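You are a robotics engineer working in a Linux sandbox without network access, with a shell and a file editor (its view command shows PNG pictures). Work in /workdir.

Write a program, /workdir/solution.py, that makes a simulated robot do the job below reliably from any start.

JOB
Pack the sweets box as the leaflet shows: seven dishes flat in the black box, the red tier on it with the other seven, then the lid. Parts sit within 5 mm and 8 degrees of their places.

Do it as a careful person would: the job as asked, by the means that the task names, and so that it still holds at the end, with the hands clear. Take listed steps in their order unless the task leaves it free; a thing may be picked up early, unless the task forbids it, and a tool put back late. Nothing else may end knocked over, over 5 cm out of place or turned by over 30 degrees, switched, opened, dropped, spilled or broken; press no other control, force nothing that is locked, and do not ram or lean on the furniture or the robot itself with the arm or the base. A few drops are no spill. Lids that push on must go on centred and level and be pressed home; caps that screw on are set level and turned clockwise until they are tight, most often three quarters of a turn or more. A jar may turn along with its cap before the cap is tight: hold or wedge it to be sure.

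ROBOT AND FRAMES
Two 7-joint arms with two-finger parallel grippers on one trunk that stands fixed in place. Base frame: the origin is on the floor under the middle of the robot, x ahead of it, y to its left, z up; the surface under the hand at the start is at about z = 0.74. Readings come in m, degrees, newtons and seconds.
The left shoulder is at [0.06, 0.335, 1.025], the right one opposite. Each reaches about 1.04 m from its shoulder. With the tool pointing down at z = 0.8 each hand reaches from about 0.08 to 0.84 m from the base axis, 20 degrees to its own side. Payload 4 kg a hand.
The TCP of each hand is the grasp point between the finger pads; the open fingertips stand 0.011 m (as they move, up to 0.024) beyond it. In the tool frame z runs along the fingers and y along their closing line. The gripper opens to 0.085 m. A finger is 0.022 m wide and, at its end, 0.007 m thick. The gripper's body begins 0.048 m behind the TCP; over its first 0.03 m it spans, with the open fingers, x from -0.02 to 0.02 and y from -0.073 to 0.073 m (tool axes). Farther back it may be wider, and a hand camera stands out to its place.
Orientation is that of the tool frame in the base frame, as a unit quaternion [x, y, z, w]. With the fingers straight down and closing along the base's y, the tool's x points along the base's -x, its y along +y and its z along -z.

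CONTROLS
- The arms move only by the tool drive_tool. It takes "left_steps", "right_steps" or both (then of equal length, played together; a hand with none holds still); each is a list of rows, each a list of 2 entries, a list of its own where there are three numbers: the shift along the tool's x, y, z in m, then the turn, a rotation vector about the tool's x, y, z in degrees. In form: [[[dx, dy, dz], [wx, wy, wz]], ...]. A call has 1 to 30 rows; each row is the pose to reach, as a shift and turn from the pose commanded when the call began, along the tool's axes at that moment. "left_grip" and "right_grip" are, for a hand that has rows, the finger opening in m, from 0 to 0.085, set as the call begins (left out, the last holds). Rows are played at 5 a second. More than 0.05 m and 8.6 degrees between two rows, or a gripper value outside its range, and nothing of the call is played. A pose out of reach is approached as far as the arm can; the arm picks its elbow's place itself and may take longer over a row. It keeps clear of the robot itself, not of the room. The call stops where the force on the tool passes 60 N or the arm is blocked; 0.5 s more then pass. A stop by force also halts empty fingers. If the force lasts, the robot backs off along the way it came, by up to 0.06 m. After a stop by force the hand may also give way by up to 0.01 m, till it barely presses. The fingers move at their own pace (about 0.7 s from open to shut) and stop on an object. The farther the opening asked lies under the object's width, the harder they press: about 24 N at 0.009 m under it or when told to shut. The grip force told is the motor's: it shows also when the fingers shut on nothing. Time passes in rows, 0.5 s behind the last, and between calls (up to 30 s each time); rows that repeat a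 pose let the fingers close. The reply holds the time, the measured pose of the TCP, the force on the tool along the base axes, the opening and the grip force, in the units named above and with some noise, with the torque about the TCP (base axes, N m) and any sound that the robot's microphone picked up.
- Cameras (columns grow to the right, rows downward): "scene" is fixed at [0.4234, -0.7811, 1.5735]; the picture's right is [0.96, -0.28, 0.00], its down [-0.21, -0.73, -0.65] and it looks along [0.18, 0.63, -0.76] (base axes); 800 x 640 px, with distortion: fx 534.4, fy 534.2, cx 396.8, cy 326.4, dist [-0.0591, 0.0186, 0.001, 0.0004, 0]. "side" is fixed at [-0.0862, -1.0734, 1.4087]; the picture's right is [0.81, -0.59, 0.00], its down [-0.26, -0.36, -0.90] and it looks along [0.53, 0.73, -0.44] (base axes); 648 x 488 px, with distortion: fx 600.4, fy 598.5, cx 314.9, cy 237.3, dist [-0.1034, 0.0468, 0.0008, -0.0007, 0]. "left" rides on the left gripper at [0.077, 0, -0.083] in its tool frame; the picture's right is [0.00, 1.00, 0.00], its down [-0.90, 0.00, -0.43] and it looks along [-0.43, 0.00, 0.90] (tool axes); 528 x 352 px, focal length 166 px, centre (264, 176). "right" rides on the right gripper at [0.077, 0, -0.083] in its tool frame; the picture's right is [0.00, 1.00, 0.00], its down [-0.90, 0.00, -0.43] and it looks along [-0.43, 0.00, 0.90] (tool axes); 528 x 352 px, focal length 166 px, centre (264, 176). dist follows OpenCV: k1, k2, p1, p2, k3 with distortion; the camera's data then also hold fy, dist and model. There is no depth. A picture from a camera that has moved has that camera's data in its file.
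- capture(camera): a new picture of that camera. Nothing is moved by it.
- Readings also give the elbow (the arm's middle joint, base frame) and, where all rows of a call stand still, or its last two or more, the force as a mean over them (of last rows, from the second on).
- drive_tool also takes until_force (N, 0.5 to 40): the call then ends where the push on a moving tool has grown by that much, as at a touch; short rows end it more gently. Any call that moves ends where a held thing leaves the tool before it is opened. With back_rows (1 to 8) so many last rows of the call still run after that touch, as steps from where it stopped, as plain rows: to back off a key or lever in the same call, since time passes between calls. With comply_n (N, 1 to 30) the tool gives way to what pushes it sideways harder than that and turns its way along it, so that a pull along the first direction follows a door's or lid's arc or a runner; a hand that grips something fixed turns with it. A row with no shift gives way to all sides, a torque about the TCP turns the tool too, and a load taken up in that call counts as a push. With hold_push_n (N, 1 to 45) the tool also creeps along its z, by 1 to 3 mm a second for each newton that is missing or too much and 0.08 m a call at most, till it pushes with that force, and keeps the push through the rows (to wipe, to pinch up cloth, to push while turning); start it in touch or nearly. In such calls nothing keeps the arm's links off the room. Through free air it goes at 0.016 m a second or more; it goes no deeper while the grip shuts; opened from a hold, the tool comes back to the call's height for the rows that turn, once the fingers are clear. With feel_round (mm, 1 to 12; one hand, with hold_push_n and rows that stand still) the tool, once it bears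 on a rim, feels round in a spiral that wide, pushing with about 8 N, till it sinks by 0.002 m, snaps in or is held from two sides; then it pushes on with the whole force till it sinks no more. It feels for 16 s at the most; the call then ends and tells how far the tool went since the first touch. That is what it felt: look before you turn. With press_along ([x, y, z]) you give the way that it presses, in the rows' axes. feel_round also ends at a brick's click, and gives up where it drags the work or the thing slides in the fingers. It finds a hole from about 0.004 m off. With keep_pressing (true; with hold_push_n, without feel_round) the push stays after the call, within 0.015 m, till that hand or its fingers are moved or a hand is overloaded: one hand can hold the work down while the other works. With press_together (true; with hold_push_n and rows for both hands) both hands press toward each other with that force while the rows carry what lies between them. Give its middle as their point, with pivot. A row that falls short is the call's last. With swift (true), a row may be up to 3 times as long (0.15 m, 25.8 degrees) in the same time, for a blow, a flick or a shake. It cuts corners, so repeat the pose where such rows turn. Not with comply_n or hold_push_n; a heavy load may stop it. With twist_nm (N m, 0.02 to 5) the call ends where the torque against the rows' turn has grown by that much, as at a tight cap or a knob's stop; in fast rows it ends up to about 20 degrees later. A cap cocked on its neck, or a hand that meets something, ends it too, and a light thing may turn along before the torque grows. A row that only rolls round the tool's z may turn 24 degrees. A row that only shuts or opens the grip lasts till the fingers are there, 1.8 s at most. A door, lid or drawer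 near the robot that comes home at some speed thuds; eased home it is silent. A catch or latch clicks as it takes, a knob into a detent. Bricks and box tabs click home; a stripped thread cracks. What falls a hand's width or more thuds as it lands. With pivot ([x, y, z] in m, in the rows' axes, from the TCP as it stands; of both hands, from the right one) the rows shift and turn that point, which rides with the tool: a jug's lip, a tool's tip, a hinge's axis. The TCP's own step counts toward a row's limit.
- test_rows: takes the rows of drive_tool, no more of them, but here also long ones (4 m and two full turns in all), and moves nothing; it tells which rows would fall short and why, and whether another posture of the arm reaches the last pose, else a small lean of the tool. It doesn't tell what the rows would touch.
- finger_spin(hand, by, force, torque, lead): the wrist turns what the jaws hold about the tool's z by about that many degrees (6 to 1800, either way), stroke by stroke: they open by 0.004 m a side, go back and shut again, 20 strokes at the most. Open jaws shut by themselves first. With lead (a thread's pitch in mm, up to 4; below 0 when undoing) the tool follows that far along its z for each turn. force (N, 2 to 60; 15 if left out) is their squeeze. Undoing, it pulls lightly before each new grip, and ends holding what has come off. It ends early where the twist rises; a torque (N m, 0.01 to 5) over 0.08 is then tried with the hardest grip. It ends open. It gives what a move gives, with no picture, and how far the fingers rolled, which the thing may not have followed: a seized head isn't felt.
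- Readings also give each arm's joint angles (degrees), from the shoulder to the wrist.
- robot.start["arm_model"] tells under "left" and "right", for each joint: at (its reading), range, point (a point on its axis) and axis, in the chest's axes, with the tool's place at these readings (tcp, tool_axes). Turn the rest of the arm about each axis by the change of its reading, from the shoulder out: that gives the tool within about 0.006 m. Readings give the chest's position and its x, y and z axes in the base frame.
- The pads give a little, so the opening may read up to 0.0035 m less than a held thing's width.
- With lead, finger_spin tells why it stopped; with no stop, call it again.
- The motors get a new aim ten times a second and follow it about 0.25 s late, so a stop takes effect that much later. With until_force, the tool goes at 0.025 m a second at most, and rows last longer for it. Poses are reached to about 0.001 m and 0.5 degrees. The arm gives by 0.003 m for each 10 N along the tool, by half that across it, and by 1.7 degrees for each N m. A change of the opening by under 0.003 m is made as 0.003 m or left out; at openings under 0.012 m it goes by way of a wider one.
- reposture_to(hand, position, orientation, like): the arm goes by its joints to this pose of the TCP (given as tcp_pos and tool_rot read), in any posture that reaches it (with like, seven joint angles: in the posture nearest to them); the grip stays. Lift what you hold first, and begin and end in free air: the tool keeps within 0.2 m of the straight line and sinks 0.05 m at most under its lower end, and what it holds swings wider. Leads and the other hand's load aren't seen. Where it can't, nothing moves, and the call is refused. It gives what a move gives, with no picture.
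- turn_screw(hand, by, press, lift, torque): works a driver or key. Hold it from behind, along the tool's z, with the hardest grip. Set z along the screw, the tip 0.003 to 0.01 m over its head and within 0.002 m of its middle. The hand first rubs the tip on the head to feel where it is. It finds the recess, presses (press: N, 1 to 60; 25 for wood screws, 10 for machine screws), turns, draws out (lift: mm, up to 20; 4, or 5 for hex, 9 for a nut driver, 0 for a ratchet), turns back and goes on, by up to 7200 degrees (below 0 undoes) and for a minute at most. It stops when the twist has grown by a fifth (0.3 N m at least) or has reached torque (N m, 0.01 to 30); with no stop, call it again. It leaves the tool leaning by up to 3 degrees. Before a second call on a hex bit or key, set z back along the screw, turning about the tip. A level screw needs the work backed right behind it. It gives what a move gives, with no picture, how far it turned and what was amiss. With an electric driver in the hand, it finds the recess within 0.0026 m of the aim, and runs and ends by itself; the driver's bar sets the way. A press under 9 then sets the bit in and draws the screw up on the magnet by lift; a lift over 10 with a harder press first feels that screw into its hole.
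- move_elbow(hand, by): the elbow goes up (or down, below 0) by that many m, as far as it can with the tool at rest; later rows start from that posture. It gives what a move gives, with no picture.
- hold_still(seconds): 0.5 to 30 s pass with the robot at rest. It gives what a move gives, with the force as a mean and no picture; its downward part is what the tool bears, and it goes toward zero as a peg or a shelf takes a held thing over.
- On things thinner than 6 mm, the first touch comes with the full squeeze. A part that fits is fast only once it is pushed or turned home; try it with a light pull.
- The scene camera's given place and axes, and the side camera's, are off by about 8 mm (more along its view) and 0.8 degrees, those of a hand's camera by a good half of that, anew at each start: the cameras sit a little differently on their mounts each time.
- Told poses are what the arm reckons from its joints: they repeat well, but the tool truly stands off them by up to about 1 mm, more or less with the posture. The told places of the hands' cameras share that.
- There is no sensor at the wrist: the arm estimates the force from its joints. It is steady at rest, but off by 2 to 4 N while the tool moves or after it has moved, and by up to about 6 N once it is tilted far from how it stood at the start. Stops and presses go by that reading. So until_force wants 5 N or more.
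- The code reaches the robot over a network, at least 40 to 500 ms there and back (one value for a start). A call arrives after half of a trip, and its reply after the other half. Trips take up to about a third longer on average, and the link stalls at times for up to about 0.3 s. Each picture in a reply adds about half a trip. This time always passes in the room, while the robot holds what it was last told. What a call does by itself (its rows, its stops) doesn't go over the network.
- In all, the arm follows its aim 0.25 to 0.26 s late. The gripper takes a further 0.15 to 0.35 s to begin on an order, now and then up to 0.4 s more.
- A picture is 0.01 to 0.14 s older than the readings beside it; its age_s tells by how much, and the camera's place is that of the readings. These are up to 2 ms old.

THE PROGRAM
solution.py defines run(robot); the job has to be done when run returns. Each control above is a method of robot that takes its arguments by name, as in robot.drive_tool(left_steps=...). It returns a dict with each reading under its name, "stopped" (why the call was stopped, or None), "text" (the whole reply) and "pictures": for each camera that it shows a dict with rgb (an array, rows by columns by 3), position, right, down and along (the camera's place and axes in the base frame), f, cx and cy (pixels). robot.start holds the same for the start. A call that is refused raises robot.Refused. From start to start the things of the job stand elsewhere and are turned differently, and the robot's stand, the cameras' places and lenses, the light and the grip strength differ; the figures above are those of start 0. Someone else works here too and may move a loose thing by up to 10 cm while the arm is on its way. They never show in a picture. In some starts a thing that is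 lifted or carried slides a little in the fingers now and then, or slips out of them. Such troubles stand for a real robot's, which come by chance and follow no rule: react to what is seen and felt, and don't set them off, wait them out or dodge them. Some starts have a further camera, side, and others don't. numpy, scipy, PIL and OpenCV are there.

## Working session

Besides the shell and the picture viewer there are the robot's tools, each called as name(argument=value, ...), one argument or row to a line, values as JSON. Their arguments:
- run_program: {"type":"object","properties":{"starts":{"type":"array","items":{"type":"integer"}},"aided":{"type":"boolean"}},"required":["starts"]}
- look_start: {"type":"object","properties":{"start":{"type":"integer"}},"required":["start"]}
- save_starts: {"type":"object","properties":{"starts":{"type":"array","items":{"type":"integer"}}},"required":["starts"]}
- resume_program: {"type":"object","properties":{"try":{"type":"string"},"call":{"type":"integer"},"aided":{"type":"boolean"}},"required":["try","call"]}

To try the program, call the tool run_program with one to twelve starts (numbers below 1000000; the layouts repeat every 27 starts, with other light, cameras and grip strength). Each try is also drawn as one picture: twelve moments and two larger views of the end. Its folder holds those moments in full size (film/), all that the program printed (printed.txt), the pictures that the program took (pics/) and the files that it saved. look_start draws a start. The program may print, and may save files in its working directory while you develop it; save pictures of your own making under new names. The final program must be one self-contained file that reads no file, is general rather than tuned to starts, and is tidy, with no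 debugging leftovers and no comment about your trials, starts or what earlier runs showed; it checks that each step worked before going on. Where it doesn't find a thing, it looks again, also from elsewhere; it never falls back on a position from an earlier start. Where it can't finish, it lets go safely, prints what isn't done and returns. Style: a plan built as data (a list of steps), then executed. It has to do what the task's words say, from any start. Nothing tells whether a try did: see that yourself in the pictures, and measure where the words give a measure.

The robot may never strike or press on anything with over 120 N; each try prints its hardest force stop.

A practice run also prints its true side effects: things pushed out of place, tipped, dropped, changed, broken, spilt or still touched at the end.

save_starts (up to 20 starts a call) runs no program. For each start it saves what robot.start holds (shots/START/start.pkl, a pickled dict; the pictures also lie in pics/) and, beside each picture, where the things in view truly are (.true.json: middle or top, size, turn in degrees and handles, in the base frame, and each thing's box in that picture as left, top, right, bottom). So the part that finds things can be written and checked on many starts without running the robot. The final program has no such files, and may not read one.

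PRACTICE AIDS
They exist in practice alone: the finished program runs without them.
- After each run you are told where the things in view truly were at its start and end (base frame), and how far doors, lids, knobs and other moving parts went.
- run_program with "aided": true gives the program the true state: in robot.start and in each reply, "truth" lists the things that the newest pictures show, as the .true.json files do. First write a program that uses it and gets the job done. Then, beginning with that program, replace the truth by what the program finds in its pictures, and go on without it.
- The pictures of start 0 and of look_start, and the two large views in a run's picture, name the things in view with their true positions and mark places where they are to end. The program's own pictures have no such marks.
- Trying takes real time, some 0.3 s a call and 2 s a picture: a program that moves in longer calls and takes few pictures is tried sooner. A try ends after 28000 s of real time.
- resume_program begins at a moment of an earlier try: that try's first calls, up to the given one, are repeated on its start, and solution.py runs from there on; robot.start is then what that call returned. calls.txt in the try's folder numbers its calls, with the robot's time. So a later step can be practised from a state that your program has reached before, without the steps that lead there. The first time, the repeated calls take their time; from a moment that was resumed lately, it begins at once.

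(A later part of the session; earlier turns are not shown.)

```bash
cd /workdir && ls dev dev_014 && wc -l dev/p*.py && cat dev/p1_model.py dev/p2_vision.py
```

```text
dev:
calls.py
debug.py
e1.py
exp_common.py
geo.py
geo2.py
lib.py
mk.sh
mont.py
p1_model.py
p2_vision.py
p3_arm.py
p4_scene.py
p5_moves.py
p6_job.py
replay.py
sift_ba.py
truth.py
x_survey.py

dev_014:
calls.py
debug.py
e1.py
exp_common.py
geo.py
geo2.py
lib.py
mk.sh
mont.py
p1_model.py
p2_vision.py
p3_arm.py
p4_scene.py
p5_moves.py
p6_job.py
replay.py
sift_ba.py
truth.py
x_survey.py
  302 dev/p1_model.py
  372 dev/p2_vision.py
  139 dev/p3_arm.py
  196 dev/p4_scene.py
  152 dev/p5_moves.py
  293 dev/p6_job.py
 1454 total
"""Pack the sweets box: a tangram of dishes, the red tier, a flower of dishes, the lid.

Every part is found and measured with the hand cameras by fitting the edges of its model to the
pictures. Lengths are in metres, angles in degrees unless a name says otherwise.
"""
import copy
import functools
import itertools
from dataclasses import dataclass, field

import cv2
import numpy as np
from scipy.optimize import least_squares
from scipy.spatial.transform import Rotation

# ---------------------------------------------------------------- rigid motions

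UP = np.array([0.0, 0.0, 1.0])


def turn(rotvec):
    """Rotation matrix of a rotation vector in radians."""
    return cv2.Rodrigues(np.asarray(rotvec, float))[0]


def rotvec(rot):
    return Rotation.from_matrix(rot).as_rotvec()


def rot_z(degrees):
    return turn(UP * np.radians(degrees))


def frame(position, rot=np.eye(3)):
    pose = np.eye(4)
    pose[:3, :3], pose[:3, 3] = rot, position
    return pose


def flat(x, y, z, yaw):
    return frame([x, y, z], rot_z(yaw))


def inverse(pose):
    return frame(-pose[:3, :3].T @ pose[:3, 3], pose[:3, :3].T)


def apply(pose, points):
    return np.asarray(points) @ pose[:3, :3].T + pose[:3, 3]


def shifted(pose, by):
    return frame(pose[:3, 3] + by, pose[:3, :3])


def nudged(pose, step):
    """The pose shifted by step[:3] and turned about its own origin by step[3:] (base axes, radians)."""
    return frame(pose[:3, 3] + step[:3], turn(step[3:]) @ pose[:3, :3])


def yaw_of(pose):
    return np.degrees(np.arctan2(pose[..., 1, 0] - pose[..., 0, 1], pose[..., 0, 0] + pose[..., 1, 1]))


def tilt_of(pose):
    return np.degrees(np.arccos(np.clip(pose[2, 2], -1, 1)))


def wrap(angle, period=360.0):
    return (angle + period / 2) % period - period / 2


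def unit(vectors):
    return vectors / np.maximum(np.linalg.norm(vectors, axis=-1, keepdims=True), 1e-12)


# ---------------------------------------------------------------- the parts and the leaflet

TABLE = 0.74
PATTERN = 0.086
DISH_GAP, DISH_HEIGHT, DISH_RIM = 0.001, 0.0275, 0.004
DISH_CHAMFER, KNOB_RADIUS, KNOB_TOP = 0.0032, 0.0079, 0.0436
BOX_HALF, BOX_HEIGHT, BOX_WALL, BOX_FLOOR = 0.0915, 0.058, 0.0045, 0.006
FOOT = 0.006
LID_TOP, LID_KNOB_RADIUS, LID_KNOB_TOP = 0.0114, 0.0147, 0.0378

HEX_X, HEX_Y = 0.54, 0.54 * np.sqrt(0.75)
TANGRAM = [("red", [(-1, 1), (0, 0), (1, 1)]),
           ("red", [(-1, -1), (0, 0), (-1, 1)]),
           ("green", [(1, 0), (0, -1), (1, -1)]),
           ("blue", [(-1, -1), (0, -1), (0.5, -0.5), (-0.5, -0.5)]),
           ("yellow", [(1, 1), (0.5, 0.5), (1, 0)]),
           ("white", [(0, 0), (0.5, -0.5), (1, 0), (0.5, 0.5)]),
           ("yellow", [(0.5, -0.5), (0, 0), (-0.5, -0.5)])]
FLOWER = [("purple", [(-1, 1), (-1, 0), (-HEX_X, 0), (-HEX_X / 2, HEX_Y), (-0.5, 1)]),
          ("teal", [(1, 1), (0.5, 1), (HEX_X / 2, HEX_Y), (HEX_X, 0), (1, 0)]),
          ("purple", [(1, -1), (1, 0), (HEX_X, 0), (HEX_X / 2, -HEX_Y), (0.5, -1)]),
          ("teal", [(-1, -1), (-0.5, -1), (-HEX_X / 2, -HEX_Y), (-HEX_X, 0), (-1, 0)]),
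          ("pink", [(0.5, 1), (-0.5, 1), (-HEX_X / 2, HEX_Y), (HEX_X / 2, HEX_Y)]),
          ("pink", [(-0.5, -1), (0.5, -1), (HEX_X / 2, -HEX_Y), (-HEX_X / 2, -HEX_Y)]),
          ("orange", [(HEX_X * np.cos(a), HEX_X * np.sin(a)) for a in np.radians(range(0, 360, 60))])]
SYMMETRY = {"blue": 2, "white": 4, "orange": 6, "box": 4, "tier": 4, "lid": 4}

OUTER, INNER, BOTTOM, KNOB = range(4)


def outward(polygon):
    """Outward normals of the sides of an anticlockwise polygon."""
    sides = unit(np.roll(polygon, -1, 0) - polygon)
    return np.column_stack([sides[:, 1], -sides[:, 0]])


def inset(polygon, by):
    after = outward(polygon)
    before = np.roll(after, 1, 0)
    return polygon - by * (before + after) / (1 + np.sum(before * after, 1, keepdims=True))


def centroid(polygon):
    after = np.roll(polygon, -1, 0)
    areas = polygon[:, 0] * after[:, 1] - polygon[:, 1] * after[:, 0]
    return (polygon + after).T @ areas / (3 * areas.sum())


def square(half):
    return half * np.array([(-1.0, -1), (1, -1), (1, 1), (-1, 1)])


def circle(radius, corners=16):
    angles = np.arange(corners) * 2 * np.pi / corners
    return radius * np.column_stack([np.cos(angles), np.sin(angles)])


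def at_height(points, z):
    return np.column_stack([points, np.full(len(points), z)])


class Solid:
    """An upright convex prism."""

    def __init__(self, polygon, low, high):
        normals = outward(polygon)
        self.normals = np.vstack([at_height(normals, 0), UP, -UP])
        self.offsets = np.r_[np.sum(normals * polygon, 1), high, -low]
        self.polygon, self.low, self.high = polygon, low, high
        self.corners = np.vstack([at_height(polygon, low), at_height(polygon, high)])

    def skin(self, spacing):
        """Points all over the surface."""
        ring = np.vstack([np.linspace(start, end, int(np.linalg.norm(end - start) / spacing) + 1, endpoint=False)
                          for start, end in zip(self.polygon, np.roll(self.polygon, -1, 0))])
        levels = np.linspace(self.low, self.high, int((self.high - self.low) / spacing) + 2)
        inner = (ring[::2] + centroid(self.polygon)) / 2
        return np.vstack([at_height(ring, z) for z in levels] + [at_height(inner, z) for z in (self.low, self.high)])

    def depth(self, points):
        """How deep the points lie inside; below zero, about how far outside."""
        return (self.offsets - points @ self.normals.T).min(-1)

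    def blocks(self, eye, points, margin):
        """Which of the sight lines from the eye to the points pass through the solid grown by the margin."""
        room = self.offsets + margin - self.normals @ eye
        rate = (points - eye) @ self.normals.T
        cut = room / np.where(np.abs(rate) < 1e-12, 1e-12, rate)
        enter = np.where(rate < 0, cut, 0).max(1)
        leave = np.where(rate >= 0, cut, 1).min(1)
        return np.maximum(enter, 0) < np.minimum(leave, 1)


class Shape:
    """The model of one kind of part: convex solids, and points along the edges that show in pictures."""

    def __init__(self, name, outline, top, handle):
        self.name, self.outline, self.top = name, outline, top
        self.handle, self.opening = handle, handle + 0.013
        self.period = 360.0 / SYMMETRY.get(name, 1)
        self.radius, self.dish = np.linalg.norm(outline, axis=1).max(), name not in ("box", "tier", "lid")
        self.solids = []
        self.points, self.tangents, self.sides = np.zeros((3, 0, 3))
        self.edges = np.zeros(0, int)

    def add_points(self, points, tangent, side, edge):
        count = len(points)
        self.points = np.vstack([self.points, points])
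        self.tangents = np.vstack([self.tangents, np.tile(tangent, (count, 1))])
        self.sides = np.vstack([self.sides, np.tile(side, (count, 1))])
        self.edges = np.r_[self.edges, np.full(count, edge)]

    def add_ring(self, polygon, z, edge, spacing, spare):
        """Points round a level polygon; 'sides' are the normals of the upright faces that meet there."""
        for start, end, normal in zip(polygon, np.roll(polygon, -1, 0), outward(polygon)):
            length = np.linalg.norm(end - start)
            count = max(1, int((length - 2 * spare) / spacing))
            along = spare + (np.arange(count) + 0.5) * (length - 2 * spare) / count
            tangent = (end - start) / length
            side = -normal if edge == INNER else normal
            self.add_points(at_height(start + along[:, None] * tangent, z), [*tangent, 0], [*side, 0], edge)


def dish_shape(name, outline):
    shape = Shape(name, outline, DISH_HEIGHT, 2 * KNOB_RADIUS)
    shape.solids = [Solid(outline, 0, DISH_HEIGHT), Solid(circle(KNOB_RADIUS, 8), DISH_HEIGHT, KNOB_TOP)]
    shape.add_ring(outline, DISH_HEIGHT, OUTER, 0.0025, 0.005)
    shape.add_ring(inset(outline, DISH_RIM), DISH_HEIGHT, INNER, 0.0025, 0.003)
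    shape.add_ring(outline, DISH_CHAMFER, BOTTOM, 0.005, 0.005)
    shape.add_ring(circle(KNOB_RADIUS), KNOB_TOP, KNOB, 1, 0)
    return shape


def tray_shape(name, foot):
    top = foot + BOX_HEIGHT
    outer, inner = square(BOX_HALF), square(BOX_HALF - BOX_WALL)
    shape = Shape(name, outer, top, BOX_WALL + 0.002)
    shape.solids = [Solid(np.array([outer[k - 1], outer[k], inner[k], inner[k - 1]]), foot, top) for k in range(4)]
    shape.solids.append(Solid(outer, foot, foot + BOX_FLOOR))
    shape.add_ring(outer, top, OUTER, 0.004, 0.004)
    shape.add_ring(inner, top, INNER, 0.004, 0.004)
    shape.add_ring(outer, foot + 0.0006, BOTTOM, 0.006, 0.004)
    return shape


def lid_shape():
    shape = Shape("lid", square(BOX_HALF), LID_TOP, 2 * LID_KNOB_RADIUS)
    shape.solids = [Solid(shape.outline, FOOT, LID_TOP), Solid(circle(LID_KNOB_RADIUS, 8), LID_TOP, LID_KNOB_TOP)]
    shape.add_ring(shape.outline, LID_TOP, OUTER, 0.004, 0.004)
    shape.add_ring(shape.outline, FOOT, BOTTOM, 0.004, 0.004)
    shape.add_ring(circle(LID_KNOB_RADIUS, 24), LID_KNOB_TOP, KNOB, 1, 0)
    return shape


def heading(vector):
    return np.degrees(np.arctan2(vector[1], vector[0]))


def read_pattern(pattern, floor, shapes):
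    """The places (kind, pose in the tray) of a pattern's dishes; adds each new kind to the shapes."""
    places = []
    for name, corners in pattern:
        tile = PATTERN * np.array(corners, float)
        middle = centroid(tile)
        outline = inset(tile, DISH_GAP) - middle
        if name not in shapes:
            shapes[name] = dish_shape(name, outline)
        first = shapes[name].outline
        places.append((name, flat(*middle, floor, heading(outline[1] - outline[0]) - heading(first[1] - first[0]))))
    return places


SHAPES = {"box": tray_shape("box", 0), "tier": tray_shape("tier", FOOT), "lid": lid_shape()}
PLACES = {"box": read_pattern(TANGRAM, BOX_FLOOR, SHAPES), "tier": read_pattern(FLOWER, FOOT + BOX_FLOOR, SHAPES)}


@dataclass(eq=False)
class Part:
    """A real part: its model, its pose while that is known (origin under its middle), and the tray that bears it."""
    shape: Shape
    pose: np.ndarray = None
    tray: "Part" = None

    @property
    def name(self):
        return self.shape.name

    def solids(self):
        return [(self.pose, solid) for solid in self.shape.solids]

    def turns(self, pose):
        """The poses that look the same as this one for a part of this shape."""
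        return [pose @ flat(0, 0, 0, yaw) for yaw in np.arange(0, 359, self.shape.period)]


def all_parts():
    dishes = [name for places in PLACES.values() for name, _ in places]
    return [Part(SHAPES[name]) for name in ["box", "tier", "lid", *dishes]]


# ---------------------------------------------------------------- the gripper

ALONG_X = frame([0, 0, 0], np.array([[0.0, 0, 1], [1, 0, 0], [0, 1, 0]]))
CAMERA_BODY = Solid(np.array([(0.02, -0.046), (0.1, -0.046), (0.1, 0.046), (0.02, 0.046)]), -0.13, -0.072)
WRIST_BODY = Solid(circle(0.048, 8), -0.2, -0.1)


def fingertip(opening):
    """How far the fingertips stand beyond the TCP."""
    return np.interp(opening, [0.015, 0.035, 0.06, 0.085], [0.0245, 0.0235, 0.019, 0.011])


def gripper_solids(opening):
    """The fingers, their links and the gripper's body, as (pose in the tool frame, solid)."""
    y, z = opening / 2, fingertip(opening)
    sections = [(0.011, [(y, z), (y, z - 0.04), (y + 0.014, z - 0.04), (y + 0.012, z - 0.012), (y + 0.007, z)]),
                (0.0135, [(y, z - 0.04), (y, z - 0.06), (y + 0.035, z - 0.06), (y + 0.035, z - 0.048),
                          (y + 0.016, z - 0.04)]),
                (0.0195, [(y + 0.001, z - 0.052), (0.007, -0.075), (0.022, -0.075), (y + 0.017, z - 0.052)]),
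                (0.0135, [(y + 0.018, z - 0.048), (0.03, -0.095), (0.076, -0.095), (0.076, -0.072),
                          (y + 0.035, z - 0.048)])]
    solids = [Solid(np.array([(-0.045, -0.12), (0.045, -0.12), (0.035, -0.052), (-0.035, -0.052)]), -0.022, 0.022)]
    for half, section in sections:
        section = np.array(section)
        solids += [Solid(section, -half, half), Solid((section * [-1, 1])[::-1], -half, half)]
    return [(ALONG_X, solid) for solid in solids]


# ---------------------------------------------------------------- seeing

HUES = {"red": 4, "green": 115, "blue": 214, "yellow": 45, "purple": 272, "teal": 176, "pink": 348, "orange": 26,
        "tier": 3, "lid": 3, "gold": 45}
OPPONENT = np.array([[1 / 3, 1 / 3, 1 / 3], [2 / 3, -1 / 3, -1 / 3], [0, 0.577, -0.577]], np.float32)
PROFILE_STEP = 0.5


def ramp(value, low, high):
    return np.clip((value - low) / (high - low), 0, 1)


@dataclass(eq=False)
class Mount:
    """How a hand camera truly sits, against where it is told to be."""
    pose: np.ndarray = field(default_factory=lambda: np.eye(4))
    known: bool = False


class View:
    """A hand camera's picture, as brightness (the table has 1) and two colour channels."""

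    def __init__(self, picture, mount, tool, opening):
        rgb = picture["rgb"].astype(np.float32)
        high, low = rgb.max(2), rgb.min(2)
        grey = (high - low < 0.25 * high) & (low > 70)
        white = np.median(rgb[grey], 0) if grey.sum() > 2000 else np.full(3, 160, np.float32)
        self.image = (rgb / white) @ OPPONENT.T
        u, _, vt = np.linalg.svd(np.column_stack([picture["right"], picture["down"], picture["along"]]))
        self.told = frame(picture["position"], u @ vt)
        self.focal, self.centre = picture["f"], np.array([picture["cx"], picture["cy"]]) - 0.5
        self.mount, self.slack = mount, np.zeros(6)
        self.tool, self.fingers = tool, gripper_solids(opening)

    def moved(self, tool):
        """This view as it would be from another tool pose, to tell what could be seen from there."""
        view = copy.copy(self)
        view.tool, view.told = tool, tool @ inverse(self.tool) @ self.told
        return view

    @property
    def pose(self):
        return nudged(self.told @ self.mount.pose, self.slack)

    @property
    def middle(self):
        """The point of the table round which the picture shows most."""
        return (self.hit(self.centre, TABLE) + self.pose[:3, 3]) / 2

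    def project(self, points):
        """Pixels and depths of points."""
        local = apply(inverse(self.pose), points)
        depth = np.maximum(local[..., 2], 1e-3)
        return self.focal * local[..., :2] / depth[..., None] + self.centre, depth

    def hit(self, pixel, z):
        """The point at this height that a pixel shows."""
< truncated lines 411-446 >
...re the edge's
    upright face is turned to the camera.
    """
    brighter = change[0]
    if colour == "box":
        sense = -brighter if edge == BOTTOM else np.where(facing, brighter, -brighter if edge == OUTER else 1)
    else:
        sense = -brighter if edge == BOTTOM else brighter
        if colour != "white":
            hue = np.float32(np.radians(HUES[colour]))
            sense = np.maximum(sense, change[1] * np.cos(hue) + change[2] * np.sin(hue))
    return ramp(sense, -0.05, 0.25)


def strength(size):
    return size ** 2 / (size ** 2 + 0.035 ** 2)


class Evidence:
    """The edges that one picture shows near the visible model points of a part."""

    def __init__(self, view, part, others, reach):
        shape, pose, camera = part.shape, part.pose, view.pose
        points = apply(pose, shape.points)
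        rays = unit(camera[:3, 3] - points)
        sides, up = shape.sides @ pose[:3, :3].T, pose[:3, 2]
        slant = np.sum(rays * sides, 1)
        pixels, depth = view.project(points)
        across = unit(np.cross(shape.tangents @ pose[:3, :3].T, rays))
        across *= np.sign(np.sum(across * np.where((shape.edges == BOTTOM)[:, None], up, -sides), 1))[:, None]
        local = across @ camera[:3, :3]
        normals = unit(local[:, :2])
        gains = across * (view.focal / depth / np.maximum(np.linalg.norm(local[:, :2], axis=1), 1e-6))[:, None]
        wall = np.abs(gains @ up) * (shape.top - shape.points[:, 2].min())
        clear = np.where(slant > 0, wall > 3, shape.edges != BOTTOM) | (shape.edges == INNER) | (shape.edges == KNOB)
        keep = np.flatnonzero(clear & (rays @ up > 0.2))
        lifted = points[keep] + 0.002 * rays[keep] + 0.001 * (sides[keep] + up)
        keep = keep[view.shows(lifted, others)]
        self.view, self.part, self.index = view, part, keep
        self.pixels, self.normals, self.gains, self.facing = pixels[keep], normals[keep], gains[keep], slant[keep] > 0
        self.steps = np.arange(-reach, reach + 1e-6, PROFILE_STEP)
        self.peaks = np.zeros((3, len(keep), len(self.steps)))
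        if len(keep):
            self.find_peaks()

    def find_peaks(self):
        """Along each point's normal: where the colour changes fastest, how like the edge sought, and the contrast."""
        pad = 5
        steps = self.steps[0] + PROFILE_STEP * np.arange(-pad, len(self.steps) + pad)
        line = self.pixels[:, None] + steps[None, :, None] * self.normals[:, None]
        aside = self.normals[:, None, ::-1] * [1, -1]
        colours = sum(self.view.sample(line + k * aside) for k in (-1.2, 0, 1.2)) / 3

        def ahead(by):
            return colours[:, pad - 1 + by:colours.shape[1] - pad + 1 + by]

        slope = (ahead(1) - ahead(-1)) * 0.4 + (ahead(2) - ahead(-2)) * 0.3
        size, fit = np.linalg.norm(slope, axis=-1) + 1e-6, np.zeros(slope.shape[:2])
        name, edges = self.part.name, self.part.shape.edges[self.index]
        for edge in np.unique(edges):
            rows = edges == edge
            colour = "gold" if (name, edge) == ("lid", KNOB) else name
            fit[rows] = (edge_sense(colour, edge, self.facing[rows, None], np.moveaxis(slope[rows], -1, 0) / size[rows])
                         * (0.2 + 0.8 * likeness(colour, ahead(3)[rows])))
        before, here, after = size[:, :-2], size[:, 1:-1], size[:, 2:]
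        top = (here >= before) & (here > after)
        exact = 0.5 * (before - after) / np.minimum(before - 2 * here + after, -1e-9)
        self.peaks[0] = self.steps + PROFILE_STEP * np.clip(exact, -0.5, 0.5)
        self.peaks[1] = top * fit[:, 1:-1] * strength(here)
        inside, outside = ahead(3)[:, 1:-1, 0], ahead(-3)[:, 1:-1, 0]
        self.peaks[2] = (inside - outside) / (np.abs(inside + outside) + 0.02)

    def points(self):
        return apply(self.part.pose, self.part.shape.points[self.index])

    def match(self, width):
        """For each point: how far (pixels) the likeliest edge lies from it now, the match's weight and its contrast."""
        moved = np.sum((self.view.project(self.points())[0] - self.pixels) * self.normals, 1)
        misses = self.peaks[0] - moved[:, None]
        weights = self.peaks[1] * np.exp(-0.5 * (misses / width) ** 2)
        best = weights.argmax(1)[:, None]
        return [np.take_along_axis(table, best, 1)[:, 0] for table in (misses, weights, self.peaks[2])]

    def jacobian(self, pivot):
        """Pixels along the normals for a shift of the part and for its turn about the pivot."""
        return np.hstack([self.gains, np.cross(self.points() - pivot, self.gains)])

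    def rate(self, trials, width):
        """The summed edge strength that the points would meet after each trial step of the part."""
        spread = np.exp(-0.5 * ((self.steps[:, None] - self.steps) / width) ** 2)
        table = np.pad((self.peaks[1][:, :, None] * spread).max(1), ((0, 0), (1, 1))).astype(np.float32)
        moved = trials.astype(np.float32) @ self.jacobian(self.part.pose[:3, 3]).T.astype(np.float32)
        cells = np.clip(np.rint((moved - self.steps[0]) / PROFILE_STEP + 1), 0, table.shape[1] - 1).astype(np.int32)
        return table[np.arange(len(table)), cells].sum(1)


def obstacles(parts, but=None):
    return [solid for part in parts if part is not but and part.pose is not None for solid in part.solids()]


def spread(shift, height, lean, yaw):
    """How far a pose may be off along and about the base axes: a matrix of standard deviations, from mm and degrees."""
    return np.diag(np.r_[np.array([shift, shift, height]) / 1000, np.radians([lean, lean, yaw])])


def spread_about(pivot, origin, shifts, turns):
    """The same for a pose at the origin that is off along and about the axes of another frame."""
    rot = pivot[:3, :3]
    lever = np.cross(rot.T, origin - pivot[:3, 3]).T
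    return np.block([[rot, lever], [0 * rot, rot]]) * np.r_[np.array(shifts) / 1000, np.radians(turns)]


RESTING, ARM_SLACK, MOUNT_SPREAD = spread(50, 0.4, 0.1, 50), spread(0.6, 0.4, 0.08, 0.06), spread(6, 12, 0.7, 0.7)
EDGE_NOISE, BLEED = np.array([0.7, 0.7, 1.5, 0.9]), 0.5
DRAWS = np.random.default_rng(0).standard_normal((12000, 6))


def difference(pose, reference):
    return np.r_[pose[:3, 3] - reference[:3, 3], rotvec(pose[:3, :3] @ reference[:3, :3].T)]


def search(views, part, others, shift, angle):
    """Slide and turn the part on its support, within these bounds, to where its edges meet the most edges."""
    for _ in range(2):
        step = max(shift / 9, 0.0004)
        shifts = np.arange(-shift, shift + 1e-9, step)
        angles = np.radians(angle) * np.linspace(-1, 1, 2 * int(min(10, 1 + np.radians(angle) * part.shape.radius / step)) + 1)
        trials = np.zeros((len(shifts) ** 2 * len(angles), 6))
        trials[:, [0, 1, 5]] = list(itertools.product(shifts, shifts, angles))
        rates = -1e-3 * np.linalg.norm(trials, axis=1)
        for view in views:
            scale = view.focal / max(view.project(part.pose[:3, 3] + UP * part.shape.top)[1], 0.08)
            reach = min(40.0, np.ceil(3 + scale * (1.4 * shift + np.radians(angle) * part.shape.radius)))
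            evidence = Evidence(view, part, others, reach)
            if len(evidence.index):
                rates = rates + evidence.rate(trials, max(0.7, 0.6 * step * scale))
        part.pose = nudged(part.pose, trials[rates.argmax()])
        shift, angle = min(shift, 2.5 * step), min(angle, max(2.0, angle / 3))
        if shift < 0.002:
            break


def explore(views, part, others, expected, prior):
    """Try poses all over the prior's spread, then ever nearer to the best of them."""
    for scale in (1, 0.4, 0.15):
        trials = scale * DRAWS @ prior.T
        rates = -0.3 * np.sum(np.linalg.solve(prior, (difference(part.pose, expected) + trials).T) ** 2, 0)
        for view in views:
            evidence = Evidence(view, part, others, np.ceil(3 + 24 * scale))
            if len(evidence.index):
                rates += evidence.rate(trials, 0.6 + scale)
        part.pose = nudged(part.pose, trials[rates.argmax()])


def adjust(views, priors, parts, mounts=(), widths=(1.5, 0.8)):
    """Least-squares fit of poses to the pictures' edges; returns each fitted part's fit.

    priors maps each part to be fitted to (expected pose, its spread); the other parts only hide edges.
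    The mounts given are fitted too, and so is the width by which bright faces bleed into dark ones.
    """
    blocks = [*priors, *mounts, *(views if len(views) > 1 else [])]
    column = {block: slice(6 * k, 6 * k + 6) for k, block in enumerate(blocks)}
    size, last = 6 * len(blocks) + 1, slice(-1, None)
    for width in widths:
        found = [Evidence(view, part, obstacles(parts, part), 2 + 2 * np.ceil(width))
                 for view in views for part in priors]
        found = [evidence for evidence in found if len(evidence.index)]
        for _ in range(4):
            normal, pull = np.zeros((size, size)), np.zeros(size)
            normal[-1, -1] = BLEED ** -2
            for block in blocks:
                if block in priors:
                    off, root = difference(block.pose, priors[block][0]), priors[block][1]
                elif block in mounts:
                    off, root = difference(block.pose, np.eye(4)), MOUNT_SPREAD
                else:
                    off, root = block.slack, ARM_SLACK
                normal[column[block], column[block]] = firmness = np.linalg.inv(root @ root.T)
                pull[column[block]] = -firmness @ off
            for evidence in found:
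                misses, weights, contrasts = evidence.match(width)
                view = evidence.view
                by_camera = -evidence.jacobian(view.pose[:3, 3])
                terms = [(evidence.part, evidence.jacobian(evidence.part.pose[:3, 3])), (view, by_camera),
                         (view.mount, by_camera @ np.kron(np.eye(2), view.told[:3, :3]))]
                terms = [(column[block], jacobian) for block, jacobian in terms if block in column]
                terms.append((last, contrasts[:, None]))
                for rows, first in terms:
                    weighted = first.T * weights / EDGE_NOISE[evidence.part.shape.edges[evidence.index]] ** 2
                    pull[rows] += weighted @ misses
                    for columns, second in terms:
                        normal[rows, columns] += weighted @ second
            step = np.linalg.solve(normal, pull)
            for block in blocks:
                if isinstance(block, View):
                    block.slack = block.slack + step[column[block]]
                else:
                    block.pose = nudged(block.pose, step[column[block]])
    sigmas = np.sqrt(np.diag(np.linalg.inv(normal)))
    adjust.bleed = step[-1]
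    return {part: Fit(sum(evidence.match(1.0)[1].sum() for evidence in found if evidence.part is part),
                      sum(len(evidence.index) for evidence in found if evidence.part is part), sigmas[column[part]])
            for part in priors}


@dataclass
class Fit:
    weight: float
    count: int
    sigmas: np.ndarray

    @property
    def share(self):
        return self.weight / max(self.count, 25)


class Overhead:
    """A picture laid onto a level plane, with how its colours change in each direction."""
    CELL, TURNS, MARGIN = 0.002, 24, 68

    def __init__(self, view, around, within, z):
        self.cells = int(2 * within / self.CELL)
        self.corner = np.asarray(around[:2]) - within
        steps = self.CELL * np.arange(-self.MARGIN, self.cells + self.MARGIN)
        x, y = np.meshgrid(self.corner[0] + steps, self.corner[1] + steps, indexing="ij")
        points = np.dstack([x, y, np.full_like(x, z)])
        self.image = view.sample(np.clip(view.project(points)[0], -10, 2000))
        coarse = points[2::4, 2::4]
        shown = view.shows(coarse.reshape(-1, 3)).reshape(coarse.shape[:2]).astype(np.float32)
        self.shown = cv2.resize(shown, x.shape)
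        to_camera = (view.pose[:3, 3] - points)[..., :2].astype(np.float32)
        slopes = [cv2.Sobel(self.image, cv2.CV_32F, dx, 1 - dx, scale=1 / 8) for dx in (0, 1)]
        steepest = sum(np.einsum("ijk,ijk->ij", slope, slope) for slope in slopes) + 1e-9
        self.directions = []
        for angle in np.arange(self.TURNS) * 2 * np.pi / self.TURNS:
            side = np.array([np.cos(angle), np.sin(angle)], np.float32)
            slope = -side[0] * slopes[0] - side[1] * slopes[1]
            size = np.sqrt(np.einsum("ijk,ijk->ij", slope, slope)) + 1e-6
            sharp = strength(size) * (size ** 2 / steepest) ** 2 * self.shown
            self.directions.append((side, to_camera @ side > 0, cv2.split(slope / size[..., None]), sharp))

    def responses(self, colour, edge):
        """For each direction of an edge's upright face: how much each cell looks like that edge."""
        like, unseen = 0.15 + 0.85 * likeness(colour, self.image), 0.2 * (1 - self.shown)
        maps = []
        for side, facing, change, sharp in self.directions:
            inside = cv2.warpAffine(like, np.float32([[1, 0, side[1]], [0, 1, side[0]]]), like.shape)
            response = edge_sense(colour, edge, facing, change) * inside * sharp
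            maps.append((response * facing if edge == BOTTOM else response) + unseen)
        return maps


def propose(overhead, shape, base, count):
    """The likeliest poses of a level part that stands at the base height; overhead(z) gives the picture at a height."""
    rims = {"box": [OUTER], "tier": [OUTER], "lid": [OUTER]}.get(shape.name, [OUTER, INNER])
    plane = overhead(base + shape.top)
    maps = dict.fromkeys(rims, plane.responses(shape.name, OUTER))
    if shape.name in PLACES:
        maps[BOTTOM] = overhead(base + shape.points[:, 2].min()).responses(shape.name, BOTTOM)
    chosen = np.flatnonzero(np.isin(shape.edges, list(maps)))
    chosen = chosen[::max(1, len(chosen) // 50)]
    best, best_yaw = np.zeros((2, plane.cells, plane.cells), np.float32)
    for yaw in np.arange(0, shape.period, min(6, np.degrees(0.004 / shape.radius))):
        rot = rot_z(yaw)
        cells = np.rint(shape.points[chosen] @ rot.T / plane.CELL).astype(int) + plane.MARGIN
        sides = shape.sides[chosen] @ rot.T
        turns = np.rint(np.arctan2(sides[:, 1], sides[:, 0]) / (2 * np.pi) * plane.TURNS).astype(int) % plane.TURNS
        total = np.zeros_like(best)
        for edge, direction, (i, j, _) in zip(shape.edges[chosen], turns, cells):
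            total += maps[edge][direction][i:i + plane.cells, j:j + plane.cells]
        best_yaw[total > best] = yaw
        np.maximum(best, total, out=best)
    poses = []
    while len(poses) < count and best.max() > 0.26 * len(chosen):
        i, j = np.unravel_index(best.argmax(), best.shape)
        poses.append(flat(*(plane.corner + plane.CELL * np.array([i, j])), base, best_yaw[i, j]))
        best[max(0, i - 6):i + 7, max(0, j - 6):j + 7] = 0
    return poses
```

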